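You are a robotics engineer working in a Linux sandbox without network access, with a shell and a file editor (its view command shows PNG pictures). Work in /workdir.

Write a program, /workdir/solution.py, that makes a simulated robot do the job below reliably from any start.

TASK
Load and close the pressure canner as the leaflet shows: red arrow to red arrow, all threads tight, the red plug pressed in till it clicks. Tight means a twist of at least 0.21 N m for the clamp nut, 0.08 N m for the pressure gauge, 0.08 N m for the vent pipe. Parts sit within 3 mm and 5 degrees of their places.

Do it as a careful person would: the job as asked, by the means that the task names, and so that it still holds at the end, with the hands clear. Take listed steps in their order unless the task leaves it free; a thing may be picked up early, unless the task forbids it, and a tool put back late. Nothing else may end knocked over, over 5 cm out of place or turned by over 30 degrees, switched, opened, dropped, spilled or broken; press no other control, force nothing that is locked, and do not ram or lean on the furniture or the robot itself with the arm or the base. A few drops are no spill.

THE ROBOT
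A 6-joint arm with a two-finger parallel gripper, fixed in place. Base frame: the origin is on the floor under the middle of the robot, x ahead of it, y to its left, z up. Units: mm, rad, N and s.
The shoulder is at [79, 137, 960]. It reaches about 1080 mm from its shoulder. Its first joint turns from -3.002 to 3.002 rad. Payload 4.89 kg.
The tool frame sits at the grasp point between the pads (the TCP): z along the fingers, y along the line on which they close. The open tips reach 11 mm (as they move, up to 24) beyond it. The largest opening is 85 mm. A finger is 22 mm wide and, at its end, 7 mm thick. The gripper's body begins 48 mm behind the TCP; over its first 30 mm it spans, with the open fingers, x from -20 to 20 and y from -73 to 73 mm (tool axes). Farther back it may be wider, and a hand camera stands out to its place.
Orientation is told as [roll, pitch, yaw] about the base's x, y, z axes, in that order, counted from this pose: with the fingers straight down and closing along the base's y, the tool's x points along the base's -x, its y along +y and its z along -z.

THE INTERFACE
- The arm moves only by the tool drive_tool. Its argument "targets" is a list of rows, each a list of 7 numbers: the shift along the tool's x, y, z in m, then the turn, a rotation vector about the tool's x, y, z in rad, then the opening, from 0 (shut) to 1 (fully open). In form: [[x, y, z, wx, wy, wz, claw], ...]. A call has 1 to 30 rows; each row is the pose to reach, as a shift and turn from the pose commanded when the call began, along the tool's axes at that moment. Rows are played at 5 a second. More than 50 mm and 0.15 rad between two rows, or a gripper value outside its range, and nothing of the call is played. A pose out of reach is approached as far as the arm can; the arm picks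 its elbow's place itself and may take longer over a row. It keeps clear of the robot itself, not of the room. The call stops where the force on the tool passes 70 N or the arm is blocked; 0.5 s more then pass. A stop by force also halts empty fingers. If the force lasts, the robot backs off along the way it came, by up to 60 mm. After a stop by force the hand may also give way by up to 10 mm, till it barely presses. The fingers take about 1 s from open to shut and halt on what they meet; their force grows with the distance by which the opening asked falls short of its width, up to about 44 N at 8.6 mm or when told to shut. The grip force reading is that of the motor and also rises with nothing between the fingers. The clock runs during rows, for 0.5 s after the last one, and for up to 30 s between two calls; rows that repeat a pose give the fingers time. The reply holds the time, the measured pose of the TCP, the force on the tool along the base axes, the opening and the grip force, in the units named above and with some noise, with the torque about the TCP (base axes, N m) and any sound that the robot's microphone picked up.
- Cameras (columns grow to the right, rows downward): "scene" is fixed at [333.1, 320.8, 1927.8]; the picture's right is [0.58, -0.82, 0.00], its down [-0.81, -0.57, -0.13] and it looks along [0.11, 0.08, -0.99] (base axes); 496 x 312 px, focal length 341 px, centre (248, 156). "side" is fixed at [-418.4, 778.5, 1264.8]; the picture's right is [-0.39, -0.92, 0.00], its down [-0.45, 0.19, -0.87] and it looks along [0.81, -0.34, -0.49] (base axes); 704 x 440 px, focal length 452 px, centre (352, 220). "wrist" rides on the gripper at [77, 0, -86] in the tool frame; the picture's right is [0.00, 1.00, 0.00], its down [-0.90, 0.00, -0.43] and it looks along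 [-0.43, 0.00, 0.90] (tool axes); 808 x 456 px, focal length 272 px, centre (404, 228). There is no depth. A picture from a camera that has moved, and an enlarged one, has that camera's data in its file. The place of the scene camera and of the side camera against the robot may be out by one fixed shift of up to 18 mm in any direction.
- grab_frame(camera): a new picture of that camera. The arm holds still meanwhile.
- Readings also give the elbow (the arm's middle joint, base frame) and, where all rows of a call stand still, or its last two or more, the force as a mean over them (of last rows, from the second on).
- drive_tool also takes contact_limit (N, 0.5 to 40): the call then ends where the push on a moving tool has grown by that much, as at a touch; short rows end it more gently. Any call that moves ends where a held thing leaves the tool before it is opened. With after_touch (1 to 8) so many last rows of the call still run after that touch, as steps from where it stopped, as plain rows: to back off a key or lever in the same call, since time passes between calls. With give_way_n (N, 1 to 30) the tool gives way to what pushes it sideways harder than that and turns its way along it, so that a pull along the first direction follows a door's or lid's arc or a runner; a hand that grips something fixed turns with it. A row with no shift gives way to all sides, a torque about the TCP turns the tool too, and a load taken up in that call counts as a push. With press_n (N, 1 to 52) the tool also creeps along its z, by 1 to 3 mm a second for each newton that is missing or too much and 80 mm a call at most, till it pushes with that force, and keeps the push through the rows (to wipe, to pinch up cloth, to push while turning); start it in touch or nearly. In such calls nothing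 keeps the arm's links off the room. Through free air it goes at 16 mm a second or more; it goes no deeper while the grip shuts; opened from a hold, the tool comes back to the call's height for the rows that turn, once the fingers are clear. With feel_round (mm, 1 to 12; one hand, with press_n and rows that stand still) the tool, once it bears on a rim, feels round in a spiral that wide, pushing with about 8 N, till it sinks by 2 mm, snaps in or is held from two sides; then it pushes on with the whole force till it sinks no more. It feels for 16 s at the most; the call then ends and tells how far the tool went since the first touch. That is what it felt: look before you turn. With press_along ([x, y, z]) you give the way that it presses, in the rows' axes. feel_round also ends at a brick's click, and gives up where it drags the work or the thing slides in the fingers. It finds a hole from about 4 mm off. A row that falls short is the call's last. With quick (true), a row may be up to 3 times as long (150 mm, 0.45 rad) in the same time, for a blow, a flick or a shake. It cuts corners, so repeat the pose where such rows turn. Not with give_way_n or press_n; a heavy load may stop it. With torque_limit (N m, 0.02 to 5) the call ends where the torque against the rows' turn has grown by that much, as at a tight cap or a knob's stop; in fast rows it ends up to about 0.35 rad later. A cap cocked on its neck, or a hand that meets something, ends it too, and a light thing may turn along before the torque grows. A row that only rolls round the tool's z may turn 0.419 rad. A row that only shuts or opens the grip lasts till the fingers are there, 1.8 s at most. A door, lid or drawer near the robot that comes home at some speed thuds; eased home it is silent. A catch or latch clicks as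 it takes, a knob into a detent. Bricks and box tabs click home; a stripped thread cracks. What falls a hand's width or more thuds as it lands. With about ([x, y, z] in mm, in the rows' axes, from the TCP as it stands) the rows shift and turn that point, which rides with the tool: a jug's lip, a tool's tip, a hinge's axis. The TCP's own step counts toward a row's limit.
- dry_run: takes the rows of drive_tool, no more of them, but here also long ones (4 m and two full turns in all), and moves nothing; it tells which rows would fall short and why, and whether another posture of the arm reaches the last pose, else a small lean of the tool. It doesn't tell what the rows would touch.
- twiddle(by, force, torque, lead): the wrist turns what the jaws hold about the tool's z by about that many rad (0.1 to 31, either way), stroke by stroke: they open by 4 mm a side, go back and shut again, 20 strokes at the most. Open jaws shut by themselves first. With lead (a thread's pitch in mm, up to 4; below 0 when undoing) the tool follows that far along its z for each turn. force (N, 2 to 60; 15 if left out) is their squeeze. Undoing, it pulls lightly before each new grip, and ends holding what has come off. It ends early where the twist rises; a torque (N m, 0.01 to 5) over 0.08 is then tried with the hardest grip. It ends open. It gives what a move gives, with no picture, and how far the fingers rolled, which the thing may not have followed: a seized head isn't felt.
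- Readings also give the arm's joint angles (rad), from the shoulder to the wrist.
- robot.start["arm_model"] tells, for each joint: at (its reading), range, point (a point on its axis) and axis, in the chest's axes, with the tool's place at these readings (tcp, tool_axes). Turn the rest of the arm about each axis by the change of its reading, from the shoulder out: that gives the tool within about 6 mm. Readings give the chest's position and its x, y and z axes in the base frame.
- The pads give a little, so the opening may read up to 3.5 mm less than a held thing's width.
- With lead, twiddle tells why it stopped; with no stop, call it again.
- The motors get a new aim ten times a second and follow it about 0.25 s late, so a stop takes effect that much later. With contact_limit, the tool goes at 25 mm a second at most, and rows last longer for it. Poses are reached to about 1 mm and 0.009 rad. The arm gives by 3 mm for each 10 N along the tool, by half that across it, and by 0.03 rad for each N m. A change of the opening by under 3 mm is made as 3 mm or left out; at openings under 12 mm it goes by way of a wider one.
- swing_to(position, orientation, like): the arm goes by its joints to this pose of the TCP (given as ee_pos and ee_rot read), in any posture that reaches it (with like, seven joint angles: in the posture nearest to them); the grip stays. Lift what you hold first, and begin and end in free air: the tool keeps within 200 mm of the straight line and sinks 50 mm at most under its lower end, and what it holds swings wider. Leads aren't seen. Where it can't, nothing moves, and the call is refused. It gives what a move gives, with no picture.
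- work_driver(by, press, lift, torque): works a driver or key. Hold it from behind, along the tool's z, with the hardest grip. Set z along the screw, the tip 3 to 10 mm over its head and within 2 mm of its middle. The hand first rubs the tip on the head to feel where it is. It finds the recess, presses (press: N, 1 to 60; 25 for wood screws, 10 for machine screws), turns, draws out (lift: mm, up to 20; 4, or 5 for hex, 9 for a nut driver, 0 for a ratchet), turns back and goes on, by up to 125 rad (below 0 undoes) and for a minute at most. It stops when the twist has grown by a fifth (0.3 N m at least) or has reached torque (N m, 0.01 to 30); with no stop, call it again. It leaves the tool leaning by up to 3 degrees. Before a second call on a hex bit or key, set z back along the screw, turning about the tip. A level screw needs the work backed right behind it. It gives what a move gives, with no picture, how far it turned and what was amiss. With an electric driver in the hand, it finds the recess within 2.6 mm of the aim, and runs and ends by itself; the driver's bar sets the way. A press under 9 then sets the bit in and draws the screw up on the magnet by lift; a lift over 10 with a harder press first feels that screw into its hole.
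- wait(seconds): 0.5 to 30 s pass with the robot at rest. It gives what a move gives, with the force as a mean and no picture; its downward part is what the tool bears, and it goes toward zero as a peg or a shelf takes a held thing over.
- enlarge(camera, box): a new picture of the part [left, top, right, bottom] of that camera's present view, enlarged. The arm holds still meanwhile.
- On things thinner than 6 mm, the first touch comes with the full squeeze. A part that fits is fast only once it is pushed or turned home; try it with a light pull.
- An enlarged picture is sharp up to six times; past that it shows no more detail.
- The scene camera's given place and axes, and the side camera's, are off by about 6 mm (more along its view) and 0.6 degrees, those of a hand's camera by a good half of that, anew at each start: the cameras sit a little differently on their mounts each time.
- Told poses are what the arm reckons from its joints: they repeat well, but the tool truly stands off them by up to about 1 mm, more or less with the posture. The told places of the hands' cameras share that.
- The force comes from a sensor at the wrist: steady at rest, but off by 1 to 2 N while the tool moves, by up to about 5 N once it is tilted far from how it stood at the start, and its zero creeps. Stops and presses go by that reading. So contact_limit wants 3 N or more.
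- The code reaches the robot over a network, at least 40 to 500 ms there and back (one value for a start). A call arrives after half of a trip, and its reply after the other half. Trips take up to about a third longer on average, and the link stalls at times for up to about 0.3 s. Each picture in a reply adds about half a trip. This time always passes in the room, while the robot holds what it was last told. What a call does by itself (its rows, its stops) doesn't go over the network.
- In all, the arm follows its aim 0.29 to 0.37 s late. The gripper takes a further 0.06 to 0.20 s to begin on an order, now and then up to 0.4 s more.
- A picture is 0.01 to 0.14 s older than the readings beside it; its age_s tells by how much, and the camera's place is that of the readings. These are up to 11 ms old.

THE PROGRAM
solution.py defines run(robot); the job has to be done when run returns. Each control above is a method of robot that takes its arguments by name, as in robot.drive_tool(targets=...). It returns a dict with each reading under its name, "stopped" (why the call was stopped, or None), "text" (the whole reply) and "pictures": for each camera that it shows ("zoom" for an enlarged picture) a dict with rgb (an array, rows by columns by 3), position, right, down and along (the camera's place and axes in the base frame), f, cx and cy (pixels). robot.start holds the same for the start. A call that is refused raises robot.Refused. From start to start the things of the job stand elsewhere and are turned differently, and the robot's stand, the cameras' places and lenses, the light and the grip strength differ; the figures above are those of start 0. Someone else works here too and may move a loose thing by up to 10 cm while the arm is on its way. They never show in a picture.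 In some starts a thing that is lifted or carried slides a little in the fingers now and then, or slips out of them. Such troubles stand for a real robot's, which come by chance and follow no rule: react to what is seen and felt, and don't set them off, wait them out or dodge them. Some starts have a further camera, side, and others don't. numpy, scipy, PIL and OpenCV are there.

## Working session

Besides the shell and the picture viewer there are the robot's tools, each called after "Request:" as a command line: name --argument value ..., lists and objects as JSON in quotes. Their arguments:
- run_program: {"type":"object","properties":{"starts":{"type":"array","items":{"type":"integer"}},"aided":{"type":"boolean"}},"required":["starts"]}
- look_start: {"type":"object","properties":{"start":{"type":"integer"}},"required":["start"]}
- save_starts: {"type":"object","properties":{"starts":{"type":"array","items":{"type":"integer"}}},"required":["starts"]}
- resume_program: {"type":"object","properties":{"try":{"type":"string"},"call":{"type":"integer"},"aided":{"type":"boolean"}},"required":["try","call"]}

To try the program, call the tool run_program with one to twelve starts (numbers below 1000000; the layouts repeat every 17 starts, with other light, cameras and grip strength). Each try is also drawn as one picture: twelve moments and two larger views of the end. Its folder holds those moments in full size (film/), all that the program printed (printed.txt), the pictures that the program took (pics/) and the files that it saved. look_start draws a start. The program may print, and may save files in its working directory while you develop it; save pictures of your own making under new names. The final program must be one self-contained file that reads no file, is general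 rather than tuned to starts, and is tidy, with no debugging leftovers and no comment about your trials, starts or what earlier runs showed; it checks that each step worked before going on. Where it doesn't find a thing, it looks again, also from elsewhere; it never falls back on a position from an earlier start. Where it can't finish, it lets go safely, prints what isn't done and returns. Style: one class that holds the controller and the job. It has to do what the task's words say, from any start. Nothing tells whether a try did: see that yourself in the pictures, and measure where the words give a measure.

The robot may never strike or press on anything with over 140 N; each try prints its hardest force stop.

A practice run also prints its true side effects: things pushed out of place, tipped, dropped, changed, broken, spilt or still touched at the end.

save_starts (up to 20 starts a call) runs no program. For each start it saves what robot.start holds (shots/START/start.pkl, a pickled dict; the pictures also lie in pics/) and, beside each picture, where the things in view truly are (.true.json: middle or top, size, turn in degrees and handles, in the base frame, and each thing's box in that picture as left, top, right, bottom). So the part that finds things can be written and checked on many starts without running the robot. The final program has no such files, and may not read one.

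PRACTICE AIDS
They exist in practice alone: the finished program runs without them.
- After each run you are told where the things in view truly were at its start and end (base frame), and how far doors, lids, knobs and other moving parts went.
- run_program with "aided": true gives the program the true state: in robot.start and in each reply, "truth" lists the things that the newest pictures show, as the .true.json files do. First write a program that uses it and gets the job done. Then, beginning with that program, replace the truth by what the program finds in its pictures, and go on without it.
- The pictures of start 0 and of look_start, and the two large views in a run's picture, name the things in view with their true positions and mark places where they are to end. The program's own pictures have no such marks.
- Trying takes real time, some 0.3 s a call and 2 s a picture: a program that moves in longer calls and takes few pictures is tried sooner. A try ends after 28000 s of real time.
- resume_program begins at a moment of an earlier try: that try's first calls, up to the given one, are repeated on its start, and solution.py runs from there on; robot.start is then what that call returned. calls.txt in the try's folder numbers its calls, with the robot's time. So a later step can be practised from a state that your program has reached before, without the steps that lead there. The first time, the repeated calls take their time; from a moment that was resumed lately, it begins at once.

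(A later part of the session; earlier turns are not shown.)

```bash
cd /workdir && cat src/g_eyes.py; cat build.py; ls runs | tail -20
```

```text
    # ------------------------------------------------------------ looking

    def view_of(self, picture):
        axes = Rotation.from_matrix(np.column_stack([picture[key] for key in ("right", "down", "along")])).as_matrix()
        classes = colour_classes(picture["rgb"], table_colour_of(picture["rgb"], self.table_colour))
        return {"rgb": picture["rgb"], "frame": pose(picture["position"], axes), "f": picture["f"], "blurred": {},
                "centre": np.array([picture["cx"], picture["cy"]]) - 0.5, "classes": classes,
                "ground": classes[TABLE], "region": table_region(classes)}

    def look(self, point=None, half=0.0):
        """A view from the wrist camera: all of it, or enlarged to half mm round a point."""
        if point is None:
            picture = self.robot.grab_frame(camera="wrist")["pictures"]["wrist"]
        else:
            pixel, depth = project(dict(self.wide_view, frame=self.tool() @ self.camera @ self.mount), point)
            whole = np.array(self.wide_view["rgb"].shape[1::-1])
            size = whole * np.clip(half * self.wide_view["f"] / depth / whole[1], 1 / 12, 1 / 2)
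            pixel = np.clip(pixel, size, whole - size)
            box = np.rint([*(pixel - size), *(pixel + size)]).astype(int).tolist()
            picture = self.robot.enlarge(camera="wrist", box=box)["pictures"]["zoom"]
        view = self.view_of(picture)
        view["frame"] = view["frame"] @ self.mount
        view["free"] = free_pixels(view, [apply(self.tool(), piece) for piece in finger_pieces(self.reply["width"])])
        canner = free_pixels(view, [span(thing["kind"], thing["frame"]) for thing in self.borne("pot")[:1]])
        view["ground"] = np.maximum(view["ground"], 0.7 * (1 - canner), dtype=np.float16)
        return view

    def past_load(self, view):
        """The view without what the held thing hides."""
        if not self.held:
            return view
        load = span(self.held["kind"], self.tool() @ self.held["hold"])
        return dict(view, free=view["free"] * free_pixels(view, [load]))

    def viewpoint(self, point, distance, roll=0.0, lean=0.0, slant=0.25):
        """A free pose from which the camera sees the point, its line of sight that far off the tool's axis."""
        outward, obstacles = unit((point - self.hub) * (1, 1, 0)), self.obstacles()
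        sight = polar(-np.sin(slant), 0, np.cos(slant))
        for _ in range(60):
            along = outward * np.sin(lean) - UP * np.cos(lean)
            frame = pose(point)
            for _ in range(4):
                axes = self.rolled(frame[:3, 3], along, roll)[:3, :3]
                frame = pose(point - axes @ (self.camera[:3, 3] + distance * sight), axes)
            if self.spare_reach(frame) < 25:
                lean += 0.05 if np.argmin(self.margins(frame)) == 0 else -0.05
            elif self.room(frame, obstacles) < 25:
                distance += 20
            else:
                return frame
        raise RuntimeError("no viewpoint is in reach")

    def share_seen(self, point, frame, obstacles):
        """How much of the place round a point the camera sees past the obstacles, with the tool in that pose."""
        blocks = np.insert(obstacles[obstacles[:, 2] > point[2] + 10], 2, 0, axis=1)
        return unhidden(blocks, point + polar(12, angles(8)), (frame @ self.camera)[:3, 3]).mean()

    def look_round(self, point, distance, half=None, but=None):
        """Two views of a place, from different sides from which the least is in the way."""
        obstacles, options = self.obstacles(but), []
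        offset, lean = VANTAGES[self.misses % len(VANTAGES)]
        for roll in offset + np.array([-0.7, 0.7, -1.5, 1.5, -2.4, 2.4]):
            frame = self.viewpoint(point, distance, roll, lean, slant=0.3)
            seen = self.share_seen(point, frame, obstacles)
            options.append((0.1 * abs(roll) + 0.05 * abs(roll - self.roll_of(self.aim)) - seen, roll, frame))
        options.sort(key=lambda option: option[0])
        second = next(option for option in options if abs(wrap(option[1] - options[0][1])) > 1.3)
        views = []
        for _, _, frame in (options[0], second):
            self.travel(frame)
            views.append(self.past_load(self.look(point, half) if half else self.look()))
        return views

    def plan_survey(self):
        """Chooses points to look at, on two arcs across the table. The scene camera tells where the table is."""
        scene = self.view_of(self.robot.start["pictures"]["scene"])
        rows, columns = np.nonzero((scene["classes"][TABLE] > 0.7) & (scene["region"] > 0))
        if not len(rows):
            raise RuntimeError("the table is not to be seen")
        foot = np.array([*self.hub[:2], self.table_z])
        x, y, _ = np.median(on_level(scene, np.column_stack([columns, rows]), self.table_z), axis=0) - foot
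        heading = np.arctan2(y, x)
        self.travel(self.viewpoint(foot + polar(600, heading), 520, slant=0.2))
        view = self.look()
        for radius, order in ((520, 1), (850, -1)):
            arc = foot + polar(radius, heading + np.arange(-900, 901, 10) / radius)
            arc = arc[sample(np.float32(view["region"]), project(view, arc)[0][None])[0] > 0.5]
            if len(arc) > 30:
                stops = np.linspace(14, len(arc) - 15, (len(arc) - 30) // 45 + 2)
                self.survey_points += list(arc[stops.astype(int)][::order])

    def survey(self, roll=0.0):
        views, (offset, lean) = [], VANTAGES[self.misses % len(VANTAGES)]
        for point in self.survey_points:
            self.travel(self.viewpoint(point, 450, roll + offset, lean, slant=0.2))
            views.append(self.past_load(self.look()))
        return views

    def calibrate(self, pot, views):
        """Looks at the pot from all round, and so measures its place, the table's height and how the camera sits."""
        rim, close = apply(pot["frame"], POT_RIM * UP), []
        stations = ((330, -2.6, 0), (230, -1.1, -0.1), (300, 0, 0.45), (230, 1.1, -0.1), (330, 2.6, 0.3))
        for distance, roll, lean in stations:
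            self.travel(self.viewpoint(rim, distance, roll, lean))
            close.append(self.look(rim, 150))
        frame, support, mount = fit_pot_and_camera(pot["frame"], close, views)
        if support < 0.6:
            raise RuntimeError("the views of the pot do not agree")
        pot["frame"], self.mount, self.table_z = frame, mount, frame[2, 3]
        for view in views:
            view["frame"] = view["frame"] @ mount

    def map_surroundings(self, views):
        """Finds the bare table, and the height of whatever else stands there, such as the leaflet or a wall.

        A point is free air if some view shows the table behind it."""
        steps = np.arange(-1300, 1300, 15.0)
        cells = np.stack([*np.meshgrid(steps, steps), np.full((len(steps),) * 2, self.table_z)], -1)
        levels = np.arange(0, 300, 20.0)
        backdrops = [np.float32(view["classes"][TABLE] > 0.6) * view["free"] * view["region"] for view in views]
        backdrops = [cv2.erode(backdrop, np.ones((3, 3))) for backdrop in backdrops]
        free = np.array([np.any([sample(backdrop, project(view, cells + level * UP)[0]) > 0.9
                                 for view, backdrop in zip(views, backdrops)], axis=0) for level in levels])
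        bare = free[0]
        self.bare_spots = cells[cv2.distanceTransform(np.uint8(bare), cv2.DIST_L2, 5) * 15 > 60]
        taken = np.zeros(bare.shape, np.uint8)
        for thing in self.things:
            corners = np.int32(np.rint((span(thing["kind"], thing["frame"])[:, :2] - steps[0]) / 15))
            cv2.fillConvexPoly(taken, cv2.convexHull(corners), 1)
        other = np.uint8(~bare & (cv2.dilate(taken, np.ones((3, 3))) == 0))
        nearer = [self.hub[:2] + share * (cells[..., :2] - self.hub[:2]) for share in np.linspace(0.3, 1, 30)]
        behind = np.any([sample(np.float32(bare), (spots - steps[0]) / 15) > 0.5 for spots in nearer], axis=0)
        solid = (cv2.morphologyEx(other, cv2.MORPH_OPEN, np.ones((5, 5))) > 0) & behind
        solid &= cv2.dilate(np.uint8(bare), np.ones((17, 17))) > 0
        heights = np.where(free.any(0), levels[free.argmax(0)], levels[-1])
        self.walls = table((cells + heights[..., None] * UP)[solid], 8)

    def take_stock(self):
        """Finds the pot, calibrates the camera on it, and then finds everything else."""
        self.plan_survey()
        for roll in (0.0, 1.0, -1.0):
            views = self.survey(roll)
            self.table_colour = np.median([table_colour_of(view["rgb"], self.table_colour) for view in views], axis=0)
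            pots = [pot for view in views for pot in detect([view], ["pot"], self.table_z)]
            self.things = [dict(pot, state="loose") for pot in sorted(pots, key=lambda pot: -pot["score"])[:1]]
            self.map_surroundings(views)
            try:
                if self.things:
                    self.calibrate(self.things[0], views)
                    self.things[0]["state"] = "fitted"
                    self.register(views, [kind for kind in PARTS if kind != "pot"])
                    return self.map_surroundings(views)
            except RuntimeError as trouble:
                print(f"Looking again: {trouble}.")
        raise RuntimeError("the pot is not to be found")

    def register(self, views, kinds, near=None, level=None):
        """Adds the things that the views show, on the table or on a level of the canner, and that were not known."""
        known, new = [thing for thing in self.things if thing is not self.held], []
        if level is None:
            clouds = rims(self.shape_of(self.borne(), np.eye(4)))
            views = [dict(view, free=view["free"] * free_pixels(view, clouds)) for view in views]
        else:
            known = [thing for thing in known
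                     if thing["kind"] not in BASES and span(thing["kind"], thing["frame"])[:, 2].max() > level + 5]
        for thing in detect(views, kinds, level or self.table_z, near):
            rivals = [other for other in known if overlap(thing, other)]
            in_canner = thing["score"] > 0.5 and gap(thing["frame"], self.fitted("pot")["frame"]) < 125
            plausible = in_canner if level else self.distance_of(thing) < FARTHEST
            if plausible and all(self.ousts(thing, rival, views) for rival in rivals):
                new.append(dict(thing, state="loose", level=level))
                self.forget(*rivals)
        self.things += new
        return new

    def ousts(self, thing, rival, views):
        """Whether a find is so clear that the small loose part known in its place must have been pushed away."""
        return is_small(rival) and thing["score"] > 0.35 and self.clearness(rival, views) < 0.5 * thing["score"]

    def clearness(self, thing, views):
        return rate(thing["kind"], thing["frame"], views, thing["level"] or self.table_z)[0]

    def forget(self, *gone):
        self.things = [thing for thing in self.things if not any(thing is other for other in gone)]

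    def lose(self, thing, frame):
        self.forget(thing)
        self.lost_at = self.ground_under(frame)

    def ground_under(self, frame):
        return np.array([*frame[:2, 3], self.table_z])

    def levels(self):
        """The heights in and on the canner on which a fallen part may lie."""
        kinds = {thing["kind"] for thing in self.borne()}
        if "lid" in kinds:
            return [self.table_z + LID_SEAT + LID_TOP]
        return [self.table_z + POT_FLOOR + RACK_PLATE * ("rack" in kinds) + 70 * k for k in range(1 + ("jar" in kinds))]

    def search(self, kind):
        """Looks for a part round where one was lost, then in the canner and, if none is known, all over the table."""
        rim = apply(self.fitted("pot")["frame"], POT_RIM * UP)
        spot, self.lost_at = self.lost_at, None
        if spot is not None and self.scan(self.look_round(spot, 340), kind):
            return
        for roll in (0.0, 1.2, -1.2):
            views = self.look_round(rim, 260, 140)
            in_canner = any(self.register(views, [kind], level=level) for level in self.levels())
            if in_canner or self.candidates(kind) or self.scan(self.survey(roll), kind):
                return

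    def scan(self, views, kind):
        """Adds the parts of that kind on the table and, as doubtful ones, any unknown specks that two views show."""
        new = self.register(views, look_alikes(kind))
        known = [span(thing["kind"], thing["frame"]) for thing in self.things]
        sightings = [specks(dict(view, free=view["free"] * free_pixels(view, known)), self.table_z) for view in views]
        for point in np.vstack(sightings):
            thing = {"kind": kind, "frame": pose(point), "score": 0.25, "state": "loose", "level": None}
            agreed = sum(np.any(np.linalg.norm(points - point, axis=1) < 20) for points in sightings) > 1
            if agreed and self.distance_of(thing) < FARTHEST and not any(overlap(thing, old) for old in self.things):
                new.append(thing)
                self.things.append(thing)
        return new

    def review(self, thing):
        """Forgets the small parts round a thing that a closer look does not bear out. Gives whether there were any."""
        near = [other for other in self.things if other is not thing and is_small(other)
                and gap(other["frame"], thing["frame"]) < 110]
        views = near and self.look_round(middle_of(thing["kind"], thing["frame"]), 280, 140, but=thing)
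        gone = [other for other in near if self.clearness(other, views) < 0.3]
        self.forget(*gone)
        return bool(gone)

    def candidates(self, kind):
        """The loose things that may be of that kind; a look-alike counts till it has been seen from close by."""
        things = [thing for thing in self.things if thing["state"] == "loose" and
                  (thing["kind"] == kind or thing["kind"] in look_alikes(kind) and not thing.get("examined"))]
        return sorted(things, key=lambda thing: (thing["kind"] != kind, not thing["level"], thing["score"] < 0.3,
                                                 self.distance_of(thing)))

    def distance_of(self, thing):
        return gap(thing["frame"], pose(self.hub))

    def examine(self, kind):
        """Gives a loose part of that kind, freshly measured from close by. A doubtful one gets another look."""
        self.opening = FULL_OPENING
        for _ in range(6):
            if self.lost_at is not None or not self.candidates(kind):
                self.search(kind)
            if not self.candidates(kind):
                break
            thing = self.candidates(kind)[0]
            middle = middle_of(thing["kind"], thing["frame"])
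            size = np.linalg.norm(span(thing["kind"], thing["frame"]) - middle, axis=1).max()
            try:
                views = self.look_round(middle, 230 + size / 2, size + 30, but=thing)
            finally:
                self.forget(thing)
                self.lost_at = self.ground_under(thing["frame"]) if thing["score"] > 0.3 else None
            for found in self.register(views, look_alikes(kind), middle, thing["level"]):
                centred = np.linalg.norm(middle_of(found["kind"], found["frame"]) - middle) < 30
                found["examined"], self.lost_at = centred and found["score"] > max(0.3, 0.45 - 0.03 * self.misses), None
                if found["examined"] and found["kind"] == kind:
                    return found
            self.misses += 1
        raise RuntimeError(f"the {kind} is not to be found")

    def fitted(self, kind):
        return next(thing for thing in self.things if thing["kind"] == kind and thing["state"] == "fitted")

    def borne(self, base=None):
        """The pot with all that it bears, or just one base (pot, rack or lid) with the small parts on it."""
        things = [thing for thing in self.things if thing["state"] in ("seated", "fitted")]
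        return [thing for thing in things if base in (None, thing["kind"])
                or thing["kind"] not in BASES and SEATS[thing["kind"]]["base"] == base]

    def shape_of(self, things, frame):
        """The edges of these things in the given frame, with the whole canner to hide them."""
        def shapes(group):
            return join(*[carried(PARTS[thing["kind"]]["shape"], inverse(frame) @ thing["frame"]) for thing in group])
        return {"edges": shapes(things)["edges"], "blocks": shapes(self.borne())["blocks"]}

    def refit(self, base, views, doubt, reaches=(3, 2, 1.2, 0.8), starts=()):
        """Refines the place of the whole canner, or of one base on it. Gives whether the views bear it out."""
        before = self.fitted(base or "pot")["frame"]
        shape = self.shape_of(self.borne(base), before)
        views = [self.past_load(view) for view in views]
        doubts = [doubt, doubt, 1e-3 if base == "rack" else min(doubt, 1), 1e-4, 1e-4, doubt / 100]
        frame, support, _ = best_fit_of(fit(shape, start, views, doubts, reaches) for start in (before, *starts))
        if support > 0.3:
            self.displace(base, frame @ inverse(before))
        return support > 0.3

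    def displace(self, base, change):
        for thing in self.borne(base):
            thing["frame"] = change @ thing["frame"]

    def check_canner(self, views, doubt):
        """Makes sure that the canner stands where it stood. If it does not, finds it anew by the pot's red arrow."""
        if not self.refit(None, views, doubt):
            views = self.look_round(apply(self.fitted("pot")["frame"], POT_RIM * UP), 400)
            starts = [spun(frame, spin) for view in views for _, frame in guesses("pot", view, self.table_z)
                      for spin in (0, -0.06, 0.06)]
            self.refit(None, views, 10, (10, 6, 4, 2.5, 1.5, 1), starts)
            raise RuntimeError("the canner was not where it had been")

    def measure_hold(self, view):
        """Sees how the held part sits in the fingers, where it may have slid or swung. Gives whether it is seen."""
        thing, tool = self.held, self.tool()
        part, across = PARTS[thing["kind"]], unit(tool[:3, 1] * (1, 1, 0))
        axes, pivot = np.column_stack([np.cross(across, UP), across, UP]), apply(thing["hold"], part["grip"][0] * UP)

        def attempt(shift, play, handicap, swing=0.0):
            start = shifted(tool @ pose(pivot, turn([0, swing, 0])) @ pose(-pivot) @ thing["hold"], axes @ shift)
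            period = part["period"] * (part["period"] <= 60 or swing != 0)
            frame, support, _ = fit_turns(part["shape"], period, start, [view], [play, 0.3, 2, 0.01, 0.05, 0.06],
                                          (5, 3.5, 2.5, 1.5, 1, 0.7), axes=axes)
            return frame, support - handicap

        results = [attempt(0 * UP, 0.15, 0), attempt(-6 * UP, 0.15, 0.03), attempt(5 * UP, 0.15, 0.03),
                   attempt(0 * UP, 2, 0.12), attempt(-6 * UP, 2, 0.15)]
        if best_fit_of(results)[1] < 0.75:
            results += [attempt((x, 0, z), 3, 0.12) for x in (-6, -3, 3, 6) for z in (-6, -2, 3)]
        if best_fit_of(results)[1] < 0.5:
            results += [attempt(-2 * UP, 1, 0.15, swing) for swing in np.linspace(-0.45, 0.45, 16)]
        frame, support = best_fit_of(results)
        if support > 0.3:
            thing["hold"] = inverse(tool) @ frame
        return support > 0.3
# usage: build.py [dev [extra.py]]   -> solution.py
import glob,sys
s=''.join(open(f).read() for f in sorted(glob.glob('/workdir/src/*.py')))
if len(sys.argv)>1:
    s+='\nKEEP = True\n'+open('/workdir/dev.py').read()+''.join(open(f).read() for f in sys.argv[2:])
open('/workdir/solution.py','w').write(s); compile(s,'solution.py','exec')
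021_start304
021_start305
021_start307
021_start316
021_start319
022_start308
022_start309
022_start310
022_start313
022_start324
022_start333
023_start309
023_start310
023_start333
024_start306
024_start311
024_start312
024_start314
024_start315
024_start317
```

```bash
cd /workdir && sed -n 40,232p src/h_job.py
```

```text
            for aside, dip in [(0, 0), (-2, 0), (2, 0), (-4, 0), (4, 0), *dipping]:
                depth = min(10, (above_ground - 2 + aside * sideways - 11 * abs(sideways)) / -down)
                if np.cos(lean) > 0.5:
                    leeway = height - lowest + dip + aside * axes[2, 0] - 11 * abs(axes[2, 0])
                    depth = min(depth, leeway / np.cos(lean))
                if depth > 0.5:
                    grasp = pose(height * UP + axes @ (aside, 0, depth - tip_reach(width)), axes)
                    options.append((plain + 0.15 * abs(aside) + 0.5 * dip + 0.3 * max(0, 5 - depth), grasp, width))
        return sorted(options, key=lambda option: option[0])

    def best_seat(self, seats, grasp, width, obstacles):
        """Of these frames for the part, the one that is easiest for the hand: (strain, frame)."""
        strains = [self.strain(seat @ grasp, width + 9, obstacles) for seat in seats]
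        for k in np.argsort(strains, kind="stable"):
            if strains[k] < np.inf and self.approachable(seats[k] @ grasp):
                return strains[k], seats[k]
        return np.inf, seats[np.argmin(strains)]

    def plan(self, thing, seats, obstacles, placing=None, enough=0.0):
        """The best way to take a thing so that it can go into one of these frames: (grasp, width, opening), or None.

        placing keeps what is known of the strain at these seats. A way that costs less than enough ends the search."""
        best, least, placing = None, np.inf, {} if placing is None else placing
        any_turn, middle = len(seats) > 12 and seats[0][2, 2] > 0.99, middle_of(thing["kind"], thing["frame"])
        for plain, grasp, width in self.grasps(thing):
            if plain >= least or least < enough:
                break
            key = (*np.round(grasp[2] if any_turn else grasp.ravel(), 2), width)
            if (seats[0] @ grasp)[2, 2] > STEEPEST or placing.get(key, 0) + plain >= least:
                continue
            tool = thing["frame"] @ grasp
            before = tool @ pose(-STAND_OFF * UP)
            if not self.approachable(tool):
                continue
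            for opening, extra in ((width + 22, 0), (width + 10, 0.4)):
                cost = plain + extra
                if cost < least:
                    cost += self.strain(tool, opening, obstacles)
                if cost < least and self.strain(before, opening, obstacles) < np.inf:
                    if key not in placing:
                        placing[key] = self.best_seat(seats, grasp, width, obstacles)[0]
                    cost += placing[key] + 1 - self.share_seen(middle, before, obstacles)
                    if cost < least:
                        best, least = (grasp, width, opening), cost
        return best

    # ------------------------------------------------------------ taking and putting

    def pick(self, thing, grasp, width, opening):
        """Takes a thing, after a last look from just before it unless something hides it from there."""
        kind, before = thing["kind"], thing["frame"]
        self.opening = opening
        self.travel(before @ grasp @ pose(-STAND_OFF * UP))
        if self.share_seen(middle_of(kind, before), self.aim, self.obstacles(but=thing)) > 0.7:
            view = self.look()
            thing["frame"], support = fit_part(kind, before, [view], level=2, height=0.5, reaches=(4, 2.5, 1.5, 1))
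            colours = colour_match(kind, thing["frame"], view, 0)[0]
            if support < 0.35 or colours < 0.15 or gap(thing["frame"], before) > 5:
                self.lose(thing, before)
                raise RuntimeError(f"the {kind} has been moved")
        frame = thing["frame"]
        goal = pose(frame[:3, 3], turn_between(before[:3, 2], frame[:3, 2]) @ before[:3, :3]) @ grasp
        self.aim = self.tool()
        self.move(goal @ pose(-(STAND_OFF - 8) * UP))
        self.feel_to(goal, 6)
        if np.linalg.norm((self.tool() - goal)[:3, 3]) > 3:
            raise RuntimeError(f"the fingers met something on the way to the {kind}")
        reached = self.grip(0)
        if not width - 5 < reached < width + 4:
            self.grip(opening)
            raise RuntimeError(f"the fingers missed the {kind}")
        hold = inverse(self.tool()) @ frame
        hold[1, 3] -= apply(hold, grasp[2, 3] * UP)[1] if abs(hold[1, 2]) < 0.5 else 0
        thing.update(state="held", hold=hold, width=reached, grasp=grasp, tries=0)
        self.held = thing
        if not thing["level"]:
            self.draw_out()

    def draw_out(self):
        """Slides the held thing out from under the pot's handles and lugs, if need be, where there is most room."""
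        load, pot = span(self.held["kind"], self.held["frame"]) + 10 * UP, self.fitted("pot")["frame"][:3, 3]
        obstacles = self.obstacles()
        overhang = obstacles[np.linalg.norm(obstacles[:, :2] - pot[:2], axis=1) < 130]

        def room(shift, others):
            return self.distances(table(load + shift, 0), others).min()

        if room(0, overhang) < 2:
            x, y, _ = load.mean(0) - pot
            shifts = polar(np.arange(5, 95, 5)[:, None], np.arctan2(y, x) + np.linspace(-1.2, 1.2, 9)).reshape(-1, 3)
            rooms = np.minimum([(room(shift, overhang), room(shift, obstacles)) for shift in shifts], 6)
            shift = shifts[np.argmax(rooms @ (3, 1) - np.linalg.norm(shifts, axis=1) / 30)]
            self.move(shifted(self.aim, 10 * UP))
            self.move(shifted(self.aim, shift))
            self.held["frame"] = shifted(self.held["frame"], shift)

    def release(self, state):
        """Lets go of the held thing where it is."""
        thing, self.held = self.held, None
        thing.update(state=state, frame=self.tool() @ thing["hold"], level=None)
        self.grip(thing["width"] + 10)

    def withdraw(self):
        goal = self.aim @ pose(-STAND_OFF * UP)
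        self.move(self.lifted(goal, goal[2, 3]))

    def table_seats(self, thing):
        """Lists of frames on free, handy spots of the table: for the thing stood up, on its side, or as it lies."""
        kind, frame = thing["kind"], thing["frame"]
        size = np.linalg.norm(span(kind, frame) - middle_of(kind, frame), axis=1).max()
        tall = self.obstacles(but=thing) + (0, 0, 1e3, 0)
        rooms = self.distances(table(self.bare_spots + 500 * UP, size), tall, horizon=120)
        reaches = np.linalg.norm((self.bare_spots - self.hub)[:, :2], axis=1)
        costs = (np.linalg.norm(self.bare_spots - frame[:3, 3], axis=1) + 6 * np.maximum(0, 120 - rooms)
                 + 10 * np.maximum(0, abs(reaches - 620) - 110) + np.where((rooms < 15) | (reaches > 880), np.inf, 0))
        stances = [np.eye(3)] * (kind != "pipe") + [turn([np.pi / 2, 0, 0])] * int(frame[2, 2] < -0.5) + [frame[:3, :3]]
        for _ in range(min(3, np.isfinite(costs).sum())):
            spot = self.bare_spots[np.argmin(costs)]
            costs += 2e3 * (np.linalg.norm(self.bare_spots - spot, axis=1) < 120)
            for axes in stances:
                lift = -span(kind, pose(axes=axes))[:, 2].min()
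                yield [pose(spot + lift * UP, turn(spin * UP) @ axes) for spin in angles(24)]

    def plan_stopover(self, thing, seats, obstacles):
        """A plan and frames on the table for a thing that lies awkwardly, at best such that it can go on from there."""
        makeshift, placing = (None, None), {}
        for frames in self.table_seats(thing):
            plan = self.plan(thing, frames, obstacles, enough=1e3)
            if plan:
                makeshift = makeshift if makeshift[0] else (plan, frames)
                handy = [bool(self.plan(dict(thing, frame=frame, level=None), seats, obstacles, placing, enough=1e3))
                         for frame in frames[::2]]
                frames = [frames[2 * k] for k in range(12) if handy[k - 1] and handy[k] and handy[(k + 1) % 12]]
                plan = frames and self.plan(thing, frames, obstacles)
                if plan:
                    return plan, frames
        return makeshift

    def set_down(self, seats):
        """Puts the held thing on the table in one of these frames."""
        thing = self.held
        _, seat = self.best_seat(seats, thing["grasp"], thing["width"], self.obstacles())
        self.travel(shifted(seat @ thing["grasp"], 25 * UP))
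        self.measure_hold(self.look())
        self.aim = self.tool()
        goal = self.tool_for(seat)
        self.move(shifted(goal, 15 * UP))
        self.feel_to(shifted(goal, -4 * UP), 4, slow=12)
        self.release("loose")
        self.withdraw()

    def put_aside(self):
        """Puts the held thing on the table wherever that is easiest, or else back where it was taken."""
        hand = self.held["grasp"], self.held["width"], self.obstacles()
        options = [(self.best_seat(frames, *hand)[0], frames) for frames in self.table_seats(self.held)]
        self.set_down(min([*options, (1e3, [self.held["frame"]])], key=lambda option: option[0])[1])

    def fetch(self, kind, number):
        """Takes a part so that it can go to its place. One that lies too awkwardly is first moved to a better spot."""
        for _ in range(4):
            thing = self.examine(kind)
            seats = self.seats(kind, number)
            plan = self.plan(thing, seats, self.obstacles(but=thing))
            if not plan and self.review(thing):
                plan = self.plan(thing, seats, self.obstacles(but=thing))
            if plan:
                self.pick(thing, *plan)
                return thing
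            plan, frames = self.plan_stopover(thing, seats, self.obstacles(but=thing))
            if not plan:
                break
            self.pick(thing, *plan)
            self.set_down(frames)
        raise RuntimeError(f"the {kind} cannot be taken as it lies")

    def tool_for(self, seat):
        """The tool's pose that puts the held part in this frame. A part whose turn is free is only set straight."""
        hold = self.held["hold"]
        if "turns" not in SEATS[self.held["kind"]]:
            now = self.aim @ hold
            seat = pose(seat[:3, 3], turn_between(now[:3, 2], seat[:3, 2]) @ now[:3, :3])
        return seat @ inverse(hold)

    def height_over(self, seat):
        return (self.tool() @ self.held["hold"])[2, 3] - seat[2, 3]

    def sight_seat(self, kind, over):
        """Measures the base of the held part from where the load does not hide it; over is the hand's pose above it."""
        base = SEATS[kind]["base"]
        if kind in BASES:
            obstacles = self.obstacles()
            sides = [over @ pose((0, side, -20)) for side in (-190, 190)]
            free = [frame for frame in sides if self.spare_reach(frame) >= 20 and self.room(frame, obstacles) >= 22]
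```

```bash
cd /workdir && for r in runs/024_start*; do echo == $r; cat $r/printed.txt | cut -c1-200 | head -20; tail -1 $r/calls.txt | cut -c1-100; done; cat dev.py; cat tw.py
```

```text
== runs/024_start306
#280 Trying again: the nut has been moved.
#805 The canner is loaded and closed.
806 1720.2 s drive_tool
== runs/024_start311
#41 Trying again: the rack has been moved.
#62 Trying again: the rack slipped out of the fingers.
#83 Trying again: the rack slipped out of the fingers.
#861 The canner is loaded and closed.
862 1806.7 s drive_tool
== runs/024_start312
#154 Trying again: the jar has been moved.
#802 The canner is loaded and closed.
803 1602.4 s drive_tool
== runs/024_start314
#98 Trying again: the jar slipped out of the fingers.
#827 The canner is loaded and closed.
828 1698.1 s drive_tool
== runs/024_start315
#200 Trying again: the lid slipped out of the fingers.
#880 The canner is loaded and closed.
881 1710.0 s drive_tool
== runs/024_start317
#45 Trying again: the rack slipped out of the fingers.
#149 Trying again: the jar slipped out of the fingers.
#864 Trying again: the weight slipped out of the fingers.
#885 Trying again: the weight slipped out of the fingers.
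#920 The canner is loaded and closed.
921 1995.3 s drive_tool


# ======== development hooks
import pickle, time, functools, traceback
np.set_printoptions(precision=2, suppress=True, linewidth=200)
LOG = []; BEGAN = time.time(); GUARD = 75 * 60
STATE = dict(n=0, truth={}, robot=None, t=0, loader=None, depth=0)
NAMES = dict(pot='canner pot',lid='canner lid',rack='jar rack',jar='small relish jar',holder='fittings holder',gauge='pressure gauge',pipe='vent pipe',nut='clamp nut',weight='regulator weight',plug='safety plug')
MID = dict(pot=(0,-11.5,65),lid=(0,0,26),rack=(0,0,44),jar=(0,0,35),holder=(0,0,10),gauge=(0,0,21),pipe=(0,0,22),nut=(0,0,8.5),weight=(0,0,13),plug=(0,0,10.5))
def log(*a):
    with open('log.txt', 'a') as f: print('%6.1f #%d' % (STATE['t'], STATE['n']), *a, file=f)
_print = print
def print(*a, **k):
    if 'file' not in k: log('PRINT', *a); _print('#%d' % STATE['n'], *[str(x)[:150] for x in a])
    else: _print(*a, **k)
class Spy:
    def __init__(s, r): s.r = r; s.start = r.start; s.Refused = r.Refused
    def __getattr__(s, name):
        def call(**k):
            if time.time() - BEGAN > GUARD: raise KeyError('wall clock guard')
            r = getattr(s.r, name)(**k); STATE['n'] += 1; STATE['t'] = r.get('time', STATE['t'])
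            if 'truth' in r and r.get('pictures'): STATE['truth'] = r['truth']
            if name == 'drive_tool':
                extra = [l for l in r['text'].split('\n') if l.split(':')[0] not in ('time','ee_pos','ee_rot','ft_force','moment','width','gripper_force','joint angles','elbow','chest position','chest axes','mean force') and not l.startswith('stopped in') and not l.startswith('joints allow')]
                opts = {a: b for a, b in k.items() if a != 'targets' and a != 'press_along'}
                if opts or r['stopped'] or extra or len(k['targets']) == 1 or STATE.get('verbose'):
                    log('   drive', len(k['targets']), opts, 'p', r['ee_pos'], 'F', r['ft_force'], 'Mz', r['moment'][2], 'w', r['width'], 'q6', r['joint angles'][6], (r['stopped'] or '')[:90], [e[:170] for e in extra] or '')
            return r
        return call
def vs_truth(kind, frame):
    ts = [t for t in STATE['truth'] if t['name'] == NAMES[kind]]
    if not ts: return ''
    c = apply(frame, MID[kind]); t = min(ts, key=lambda t: np.linalg.norm(c - t['centre']))
    return 'ERR %s tilt %d/%d yaw %d/%d' % (np.round(c - t['centre'], 1), np.degrees(tilt_of(frame)), t['tilt'], np.degrees(yaw_of(frame)), t['yaw'])
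def tell(t): return '%s %.2f %s t%d' % (t['kind'], t.get('score', 0), np.round(t['frame'][:3, 3]).astype(int), np.degrees(tilt_of(t['frame'])))
def hook(name, before=None, after=None):
    f = getattr(CannerLoader, name)
    @functools.wraps(f)
    def g(self, *a, **k):
        if before: before(self, *a, **k)
        r = f(self, *a, **k)
        if after: after(self, r, *a, **k)
        return r
    setattr(CannerLoader, name, g)
def overlay(shape, frame, view, tag):
    im = view['rgb'][:, :, ::-1].copy(); X = outline(shape, frame, view)[0]
    for u in project(view, X)[0]: cv2.circle(im, (int(u[0]*16), int(u[1]*16)), 12, (255, 0, 255), -1, cv2.LINE_AA, 4)
    cv2.imwrite('o%03d_%s.jpg' % (STATE['n'], tag), im)
_fit = fit
def fit(shape, frame, views, *a, **k):
    r = _fit(shape, frame, views, *a, **k); STATE.setdefault('fits', []).append((r[1], shape, frame, r[0], views)); STATE['fits'] = STATE['fits'][-14:]; return r
def best_fit(tag):
    if not STATE.get('fits'): return ''
    s, shape, f0, f1, views = max(STATE['fits'], key=lambda x: x[0]); overlay(shape, f1, views[0], tag); STATE['best'] = f1
    return 'sup %.2f d %s tilt %.1f dyaw %.1f' % (s, np.round((f1 - f0)[:3, 3], 1), np.degrees(np.arccos(min(1, f0[:3, 2] @ f1[:3, 2]))), np.degrees(wrap(yaw_of(f1) - yaw_of(f0))))
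def clear(*a, **k): STATE['fits'] = []
def keep(self, r, *a, **k):
    pickle.dump(dict(rgb=r['rgb'], frame=r['frame'], f=r['f'], centre=r['centre'], tool=self.tool(), width=self.reply['width'], tc=self.table_colour, tz=self.table_z, truth=STATE['truth'], hold=self.held and self.held['hold']), open('w%03d.pkl' % STATE['n'], 'wb')) if KEEP else None
def snapshot(self, kind, number):
    log('==== install', kind, number)
    pickle.dump({k: v for k, v in self.__dict__.items() if k not in ('robot', 'reply', 'wide_view')}, open('s%03d_%s%d.pkl' % (STATE['n'], kind, number), 'wb'))
hook('look', after=keep)
hook('install', before=snapshot)
hook('calibrate', before=clear, after=lambda s, r, pot, v: log('calib', s.mount[:3, 3], turn_of(s.mount[:3, :3]) * 1000, 'tz %.1f' % s.table_z, best_fit('cal'), vs_truth('pot', pot['frame'])))
hook('register', after=lambda s, r, *a, **k: log('register', '; '.join(tell(t) for t in r), vs_truth(r[0]['kind'], r[0]['frame']) if 0 < len(r) < 3 else ''))
hook('plan', after=lambda s, r, t, seats, obs, *a, **k: any(t is o for o in s.things) and log('plan', r and 'lean %d tilt %d roll %.1f w %.0f open %.0f at %s' % (np.degrees(np.arccos(np.clip(-r[0][2, 2], -1, 1))), np.degrees(np.arccos(np.clip(-(t['frame'] @ r[0])[2, 2], -1, 1))), s.roll_of(t['frame'] @ r[0]), r[1], r[2], np.round(r[0][:3, 3], 1))))
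_fp = fit_part
def fit_part(kind, frame, views, **k):
    if 'reaches' in k: clear()
    r = _fp(kind, frame, views, **k)
    if 'reaches' in k: log('pregrasp', best_fit('pre'), 'col %.2f' % colour_match(kind, r[0], views[0], 0)[0], vs_truth(kind, r[0]))
    return r
hook('pick', after=lambda s, r, t, *a: log('picked w', t['width']))
hook('measure_hold', before=lambda s, v: (clear(), STATE.update(h0=s.held['hold'].copy())), after=lambda s, r, v: log('hold', best_fit('hold'), 'moved', np.round((s.tool() @ (s.held['hold'] - STATE['h0']))[:3, 3], 1), vs_truth(s.held['kind'], s.tool() @ s.held['hold'])))
hook('refit', before=clear, after=lambda s, r, base, *a, **k: log('refit', base, r, best_fit('can%s' % (base or '')), vs_truth(base or 'pot', s.fitted(base or 'pot')['frame'])))
hook('height_over', after=lambda s, r, seat: log('   height over seat %.1f off %s' % (r, ((s.tool() @ s.held['hold']) - seat)[:2, 3])))
hook('tighten', after=lambda s, r, t, z: log('tighten', r, 'target %.2f' % t, 'zero %.3f' % z, 'last %.3f' % STATE.get('tw', 0)))
hook('screw', after=lambda s, r, t, z: log('screwed', t['kind'], t['number'], 'lift %.2f' % t['lift']))
hook('twist', after=lambda s, r: STATE.update(tw=r))
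hook('inspect', before=clear, after=lambda s, r, t, *a: log('inspect', best_fit('insp'), vs_truth(t['kind'], t['frame'])))
def run(robot):
    if 'SNAP' in globals():
        loader = CannerLoader.__new__(CannerLoader); loader.__dict__.update(SNAP); loader.robot, loader.reply = Spy(robot), robot.start
        loader.wide_view = loader.view_of(robot.grab_frame(camera='wrist')['pictures']['wrist'])
    else: loader = CannerLoader(Spy(robot))
    try:
        if 'special' in globals(): special(loader)
        else: loader.work()
    except Exception:
        log(traceback.format_exc()); _print(traceback.format_exc()[-700:])
    import resource; log('end cpu', time.process_time(), 'MB', resource.getrusage(0).ru_maxrss // 1000)
import re,sys
for run in sys.argv[1:]:
    print(run); line=''; w=0; tot=0; q=0
    for l in list(open(f'runs/{run}/log.txt'))+['==== install x']:
        if 'strip test' in l: break
        if '==== install' in l:
            if '|' in line: print(line)
            line=l.split('install')[1].strip()+': '; w=0
        if ' tighten ' in l: line+=' <%s %s>'%(l.split()[3][0],l.split()[-1][:4])
        m=re.search(r"drive (\d+) (\{.*?\}) p \[.*?, .*?, (.*?)\] F (\[.*?\]) Mz (\S+) w (\S+) q6 (\S+)",l)
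        if m:
            if 'torque' in m[2]: line+=' |%.1f:%d%s'%(float(m[7]),round(100*float(m[5])),'!' if 'stopped' in l else '') if 'stopped' in l else '|'
            elif m[1]=='1':
                line+=' %d'%round(100*float(m[5]))
                if abs(float(m[6])-w)>0.2: w=float(m[6]); line+='(%.1f)'%w
```

```bash
cd /workdir && python build.py dev && python tw.py 024_start306 024_start317 | cut -c1-330; grep -h "feel_round" runs/024_start*/log.txt | cut -c1-330
```

```text
024_start306
nut 0: |||||| |1.5:-2! 8(30.0) 13 14 14 15 20 <T 0.13>
nut 1: |||||| |0.9:-6! 7(30.5) 9 9 10 12 13 14 18 <T 0.11>
nut 2: |||||| |1.3:-8! 13(30.0) 13 17 <T 0.11>
nut 3: |||||| |1.2:-10! 12(30.0) 15 <T 0.10> 42(30.5) <T 0.26> 18 16 19 31 30(30.0) 40 <T 0.27> 25 27 24 29(30.5) 39 <T 0.23> 18(30.0) 24 27 31(30.5) 29 39 <T 0.20> 50 <T 0.36> 44 36 48 35 59 <T 0.35> 41 45 40 57 <T 0.33> 49 52 <T 0.30> 43 62 <T 0.41> 61 <T 0.46> 62 <T 0.42> 49 44 59 <T 0.43>
pipe 0: ||| |0.3:-12! 16(20.8) 15 16 23 47 <T 0.41>
gauge 0: ||| |0.4:-5! 9(44.8) 11 12 14 14 15 16 14 15 102 <T 0.98>
024_start317
nut 0: |||||| |1.4:-9! 9(30.0) 9 11 11 12 12 16 <T 0.10>
nut 1: |||||| |1.1:-10! 8(30.0) 8 9 12 <T 0.07>
nut 2: |||||| |1.2:-12! 8(30.4) 13 <T 0.07>
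nut 3: |||||| |1.2:-10! 9(30.4) 12 <T 0.07> 36 <T 0.21> 20 16 20 19 29 35 34 <T 0.21> 20 22 13 25 29 36 <T 0.23> 18 23 17 26 34 <T 0.18> 52 <T 0.29> 45 45 36 44 49(30.8) 50 <T 0.40> 34(30.4) 41 50 <T 0.35> 43 40 45 51 48 60 <T 0.35> 56 <T 0.39> 48(31.2) 44 44(31.6) 42 36 33 31 23 21 13(31.2) 8(30.4) 52 <T 0.29> 64 <T 0.45> 61(30
pipe 0: ||| |0.7:-12! 9(20.8) 10 13 14 12 13 26 <T 0.23>
gauge 0: ||| |0.8:-1! 5(44.8) 6 7 9 10 11 12 13 13 13 25 <T 0.22>
```

Request:
run_program --starts '[354,350,341,352,353,355]'

```text
start 354: the program ran to its end; ended at 1698 s after 783 calls; force stops 0; side effects: none; picture: runs/025_start354/film.png
truly, at the start (base frame, mm): canner pot middle [513.0, 503.0, 800.0], turned -49.0 degrees; jar rack middle [760.0, 362.0, 779.0], turned 136.0 degrees; small relish jar middle [701.0, 36.0, 770.0], turned 38.0 degrees; small relish jar middle [597.0, 265.0, 770.0], turned -87.0 degrees; small relish jar middle [656.0, 178.0, 770.0], turned -76.0 degrees; small relish jar middle [743.0, 111.0, 770.0], turned -143.0 degrees; canner lid middle [357.0, 757.0, 761.0], turned 137.0 degrees; regulator weight middle [279.0, 492.0, 748.0], turned 32.0 degrees; clamp nut middle [137.0, 642.0, 743.0], turned 85.0 degrees; clamp nut middle [38.0, 698.0, 743.0], turned -139.0 degrees; clamp nut middle [223.0, 560.0, 743.0], turned 93.0 degrees; clamp nut middle [267.0, 631.0, 743.0], turned -154.0 degrees; pressure gauge middle [912.0, 164.0, 756.0], turned 176.0 degrees; vent pipe middle [902.0, 233.0, 750.0], turned -25.0 degrees; safety plug middle [576.0, 194.0, 746.0], turned 127.0 degrees
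truly, at the end (base frame, mm): canner pot middle [511.0, 499.0, 800.0], turned -50.0 degrees; jar rack middle [521.0, 506.0, 785.0], turned 130.0 degrees; small relish jar middle [516.0, 454.0, 781.0], turned 130.0 degrees; small relish jar middle [526.0, 558.0, 781.0], turned -24.0 degrees; small relish jar middle [469.0, 511.0, 781.0], turned -74.0 degrees; small relish jar middle [574.0, 502.0, 781.0], turned -140.0 degrees; canner lid middle [520.0, 508.0, 859.0], turned -49.0 degrees; regulator weight middle [533.0, 445.0, 897.0], turned 20.0 degrees; clamp nut middle [511.0, 388.0, 858.0], turned -4.0 degrees; clamp nut middle [530.0, 625.0, 858.0], turned 160.0 degrees; clamp nut middle [639.0, 497.0, 858.0], turned 31.0 degrees; clamp nut middle [402.0, 516.0, 858.0], turned 155.0 degrees; pressure gauge middle [569.0, 549.0, 879.0], turned -151.0 degrees; vent pipe middle [532.0, 445.0, 880.0], turned 19.0 degrees; safety plug middle [460.0, 529.0, 868.0], turned 176.0 degrees
#782 The canner is loaded and closed.

start 350: the program ran to its end; ended at 1614 s after 801 calls; force stops 0; side effects: none; picture: runs/025_start350/film.png
truly, at the start (base frame, mm): canner pot middle [554.0, 568.0, 800.0], turned -41.0 degrees; jar rack middle [803.0, 386.0, 779.0], turned -47.0 degrees; small relish jar middle [664.0, 285.0, 770.0], turned 156.0 degrees; small relish jar middle [784.0, 214.0, 770.0], turned 136.0 degrees; small relish jar middle [890.0, 137.0, 770.0], turned -151.0 degrees; small relish jar middle [1044.0, 250.0, 770.0], turned 118.0 degrees; canner lid middle [398.0, 813.0, 761.0], turned 126.0 degrees; regulator weight middle [733.0, 626.0, 748.0], turned -30.0 degrees; clamp nut middle [291.0, 653.0, 743.0], turned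 128.0 degrees; clamp nut middle [454.0, 411.0, 743.0], turned -41.0 degrees; clamp nut middle [227.0, 709.0, 743.0], turned 72.0 degrees; clamp nut middle [338.0, 528.0, 743.0], turned 101.0 degrees; pressure gauge middle [955.0, 338.0, 768.0], turned -38.0 degrees; vent pipe middle [1019.0, 357.0, 745.0], turned 95.0 degrees; safety plug middle [914.0, 221.0, 746.0], turned -3.0 degrees
truly, at the end (base frame, mm): canner pot middle [555.0, 566.0, 800.0], turned -42.0 degrees; jar rack middle [564.0, 575.0, 785.0], turned -42.0 degrees; small relish jar middle [561.0, 626.0, 781.0], turned -134.0 degrees; small relish jar middle [513.0, 572.0, 781.0], turned 146.0 degrees; small relish jar middle [567.0, 522.0, 781.0], turned 130.0 degrees; small relish jar middle [616.0, 577.0, 781.0], turned 111.0 degrees; canner lid middle [563.0, 575.0, 859.0], turned -42.0 degrees; regulator weight middle [583.0, 514.0, 897.0], turned -155.0 degrees; clamp nut middle [556.0, 694.0, 858.0], turned 92.0 degrees; clamp nut middle [682.0, 582.0, 858.0], turned -76.0 degrees; clamp nut middle [570.0, 456.0, 858.0], turned 6.0 degrees; clamp nut middle [444.0, 568.0, 858.0], turned 56.0 degrees; pressure gauge middle [606.0, 622.0, 879.0], turned 29.0 degrees; vent pipe middle [583.0, 514.0, 880.0], turned -139.0 degrees; safety plug middle [500.0, 588.0, 868.0], turned 84.0 degrees; leaflet middle [791.0, 802.0, 868.0], turned -40.0 degrees
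#800 The canner is loaded and closed.

start 341: the program ran to its end; ended at 1689 s after 780 calls; force stops 0; side effects: none; picture: runs/025_start341/film.png
truly, at the start (base frame, mm): canner pot middle [510.0, 592.0, 800.0], turned -35.0 degrees; jar rack middle [712.0, 412.0, 779.0], turned -45.0 degrees; small relish jar middle [496.0, 316.0, 770.0], turned 26.0 degrees; small relish jar middle [824.0, 124.0, 770.0], turned -67.0 degrees; small relish jar middle [625.0, 225.0, 770.0], turned -102.0 degrees; small relish jar middle [702.0, 150.0, 770.0], turned -12.0 degrees; canner lid middle [290.0, 774.0, 761.0], turned -48.0 degrees; regulator weight middle [568.0, 279.0, 748.0], turned -115.0 degrees; clamp nut middle [92.0, 723.0, 743.0], turned 3.0 degrees; clamp nut middle [255.0, 595.0, 743.0], turned -108.0 degrees; clamp nut middle [105.0, 813.0, 743.0], turned -13.0 degrees; clamp nut middle [393.0, 419.0, 743.0], turned 151.0 degrees; pressure gauge middle [910.0, 324.0, 756.0], turned -10.0 degrees; vent pipe middle [749.0, 210.0, 745.0], turned 43.0 degrees; safety plug middle [789.0, 506.0, 746.0], turned 78.0 degrees
truly, at the end (base frame, mm): canner pot middle [510.0, 592.0, 800.0], turned -36.0 degrees; jar rack middle [517.0, 602.0, 785.0], turned -36.0 degrees; small relish jar middle [509.0, 652.0, 781.0], turned 103.0 degrees; small relish jar middle [569.0, 610.0, 781.0], turned -48.0 degrees; small relish jar middle [465.0, 593.0, 781.0], turned -100.0 degrees; small relish jar middle [525.0, 550.0, 781.0], turned -85.0 degrees; canner lid middle [518.0, 602.0, 859.0], turned -36.0 degrees; regulator weight middle [544.0, 544.0, 897.0], turned -111.0 degrees; clamp nut middle [498.0, 719.0, 858.0], turned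 -57.0 degrees; clamp nut middle [399.0, 583.0, 858.0], turned -168.0 degrees; clamp nut middle [535.0, 484.0, 858.0], turned -109.0 degrees; clamp nut middle [634.0, 620.0, 858.0], turned 112.0 degrees; pressure gauge middle [555.0, 654.0, 879.0], turned 57.0 degrees; vent pipe middle [544.0, 543.0, 880.0], turned -133.0 degrees; safety plug middle [454.0, 609.0, 868.0], turned 94.0 degrees; leaflet middle [734.0, 789.0, 868.0], turned -37.0 degrees
#779 The canner is loaded and closed.

start 352: the program ran to its end; ended at 1660 s after 799 calls; force stops 0; side effects: none; picture: runs/025_start352/film.png
truly, at the start (base frame, mm): canner pot middle [540.0, 465.0, 800.0], turned -47.0 degrees; jar rack middle [712.0, 271.0, 779.0], turned -45.0 degrees; small relish jar middle [511.0, 254.0, 770.0], turned -46.0 degrees; small relish jar middle [870.0, 67.0, 770.0], turned 7.0 degrees; small relish jar middle [616.0, 96.0, 770.0], turned -158.0 degrees; small relish jar middle [708.0, -49.0, 770.0], turned 119.0 degrees; canner lid middle [257.0, 820.0, 761.0], turned -98.0 degrees; regulator weight middle [234.0, 437.0, 748.0], turned 10.0 degrees; clamp nut middle [187.0, 492.0, 743.0], turned -156.0 degrees; clamp nut middle [283.0, 479.0, 743.0], turned 113.0 degrees; clamp nut middle [416.0, 216.0, 743.0], turned 174.0 degrees; clamp nut middle [402.0, 614.0, 743.0], turned 12.0 degrees; pressure gauge middle [901.0, 184.0, 756.0], turned 133.0 degrees; vent pipe middle [766.0, 401.0, 745.0], turned 66.0 degrees; safety plug middle [781.0, -7.0, 746.0], turned -71.0 degrees
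truly, at the end (base frame, mm): canner pot middle [539.0, 467.0, 800.0], turned -47.0 degrees; jar rack middle [548.0, 474.0, 785.0], turned -47.0 degrees; small relish jar middle [546.0, 423.0, 781.0], turned 19.0 degrees; small relish jar middle [496.0, 477.0, 781.0], turned 12.0 degrees; small relish jar middle [550.0, 527.0, 781.0], turned -78.0 degrees; small relish jar middle [601.0, 473.0, 781.0], turned 139.0 degrees; canner lid middle [547.0, 474.0, 859.0], turned -47.0 degrees; regulator weight middle [561.0, 412.0, 897.0], turned -15.0 degrees; clamp nut middle [429.0, 480.0, 858.0], turned 157.0 degrees; clamp nut middle [553.0, 593.0, 858.0], turned 79.0 degrees; clamp nut middle [667.0, 469.0, 858.0], turned 136.0 degrees; clamp nut middle [543.0, 356.0, 858.0], turned 33.0 degrees; pressure gauge middle [595.0, 517.0, 879.0], turned -172.0 degrees; vent pipe middle [561.0, 412.0, 880.0], turned -145.0 degrees; safety plug middle [486.0, 493.0, 868.0], turned -23.0 degrees; leaflet middle [777.0, 594.0, 868.0], turned -47.0 degrees
#798 The canner is loaded and closed.

start 353: the program ran to its end; ended at 1642 s after 792 calls; force stops 0; side effects: none; picture: runs/025_start353/film.png
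truly, at the start (base frame, mm): canner pot middle [543.0, 583.0, 800.0], turned -139.0 degrees; jar rack middle [759.0, 453.0, 779.0], turned -140.0 degrees; small relish jar middle [526.0, 316.0, 770.0], turned -107.0 degrees; small relish jar middle [667.0, 321.0, 770.0], turned -52.0 degrees; small relish jar middle [796.0, 109.0, 770.0], turned 14.0 degrees; small relish jar middle [618.0, 236.0, 770.0], turned -72.0 degrees; canner lid middle [353.0, 759.0, 761.0], turned -51.0 degrees; regulator weight middle [398.0, 396.0, 748.0], turned -105.0 degrees; clamp nut middle [231.0, 639.0, 743.0], turned 97.0 degrees; clamp nut middle [175.0, 599.0, 743.0], turned -70.0 degrees; clamp nut middle [313.0, 527.0, 743.0], turned 158.0 degrees; clamp nut middle [190.0, 837.0, 743.0], turned 8.0 degrees; pressure gauge middle [971.0, 298.0, 756.0], turned -157.0 degrees; vent pipe middle [640.0, 117.0, 745.0], turned -158.0 degrees; safety plug middle [834.0, 196.0, 746.0], turned 76.0 degrees
truly, at the end (base frame, mm): canner pot middle [544.0, 582.0, 800.0], turned -140.0 degrees; jar rack middle [552.0, 573.0, 785.0], turned -140.0 degrees; small relish jar middle [557.0, 625.0, 781.0], turned -50.0 degrees; small relish jar middle [547.0, 521.0, 781.0], turned -154.0 degrees; small relish jar middle [603.0, 568.0, 781.0], turned 16.0 degrees; small relish jar middle [500.0, 578.0, 781.0], turned -84.0 degrees; canner lid middle [552.0, 572.0, 859.0], turned -140.0 degrees; regulator weight middle [490.0, 561.0, 897.0], turned -89.0 degrees; clamp nut middle [670.0, 562.0, 858.0], turned 29.0 degrees; clamp nut middle [563.0, 691.0, 858.0], turned -124.0 degrees; clamp nut middle [541.0, 454.0, 858.0], turned 101.0 degrees; clamp nut middle [433.0, 583.0, 858.0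], turned -59.0 degrees; pressure gauge middle [593.0, 522.0, 879.0], turned -171.0 degrees; vent pipe middle [489.0, 561.0, 880.0], turned 97.0 degrees; safety plug middle [575.0, 632.0, 868.0], turned 168.0 degrees; leaflet middle [796.0, 728.0, 868.0], turned -48.0 degrees
#67 Trying again: the jar slipped out of the fingers.
#791 The canner is loaded and closed.

start 355: the program ran to its end; ended at 1674 s after 872 calls; force stops 0; side effects: none; picture: runs/025_start355/film.png
truly, at the start (base frame, mm): canner pot middle [525.0, 526.0, 800.0], turned -45.0 degrees; jar rack middle [747.0, 377.0, 779.0], turned -45.0 degrees; small relish jar middle [697.0, 223.0, 770.0], turned -140.0 degrees; small relish jar middle [580.0, 309.0, 770.0], turned -88.0 degrees; small relish jar middle [868.0, 149.0, 770.0], turned -143.0 degrees; small relish jar middle [730.0, 103.0, 770.0], turned 142.0 degrees; canner lid middle [345.0, 791.0, 761.0], turned -98.0 degrees; regulator weight middle [423.0, 387.0, 748.0], turned -43.0 degrees; clamp nut middle [266.0, 574.0, 743.0], turned 44.0 degrees; clamp nut middle [201.0, 680.0, 743.0], turned 127.0 degrees; clamp nut middle [325.0, 475.0, 743.0], turned -42.0 degrees; clamp nut middle [568.0, 707.0, 743.0], turned 90.0 degrees; pressure gauge middle [842.0, 482.0, 756.0], turned -139.0 degrees; vent pipe middle [963.0, 287.0, 745.0], turned -92.0 degrees; safety plug middle [595.0, 201.0, 746.0], turned 104.0 degrees
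truly, at the end (base frame, mm): canner pot middle [526.0, 526.0, 800.0], turned -45.0 degrees; jar rack middle [535.0, 533.0, 785.0], turned -45.0 degrees; small relish jar middle [483.0, 534.0, 781.0], turned -147.0 degrees; small relish jar middle [535.0, 585.0, 781.0], turned -21.0 degrees; small relish jar middle [588.0, 534.0, 781.0], turned -130.0 degrees; small relish jar middle [535.0, 481.0, 781.0], turned -136.0 degrees; canner lid middle [535.0, 534.0, 859.0], turned -45.0 degrees; regulator weight middle [553.0, 473.0, 897.0], turned 124.0 degrees; clamp nut middle [416.0, 534.0, 858.0], turned 11.0 degrees; clamp nut middle [535.0, 653.0, 858.0], turned 79.0 degrees; clamp nut middle [654.0, 534.0, 858.0], turned -76.0 degrees; clamp nut middle [534.0, 415.0, 858.0], turned -112.0 degrees; pressure gauge middle [580.0, 580.0, 879.0], turned -121.0 degrees; vent pipe middle [552.0, 472.0, 880.0], turned -20.0 degrees; safety plug middle [473.0, 551.0, 868.0], turned 142.0 degrees
#785 Trying again: the weight slipped out of the fingers.
#871 The canner is loaded and closed.
```

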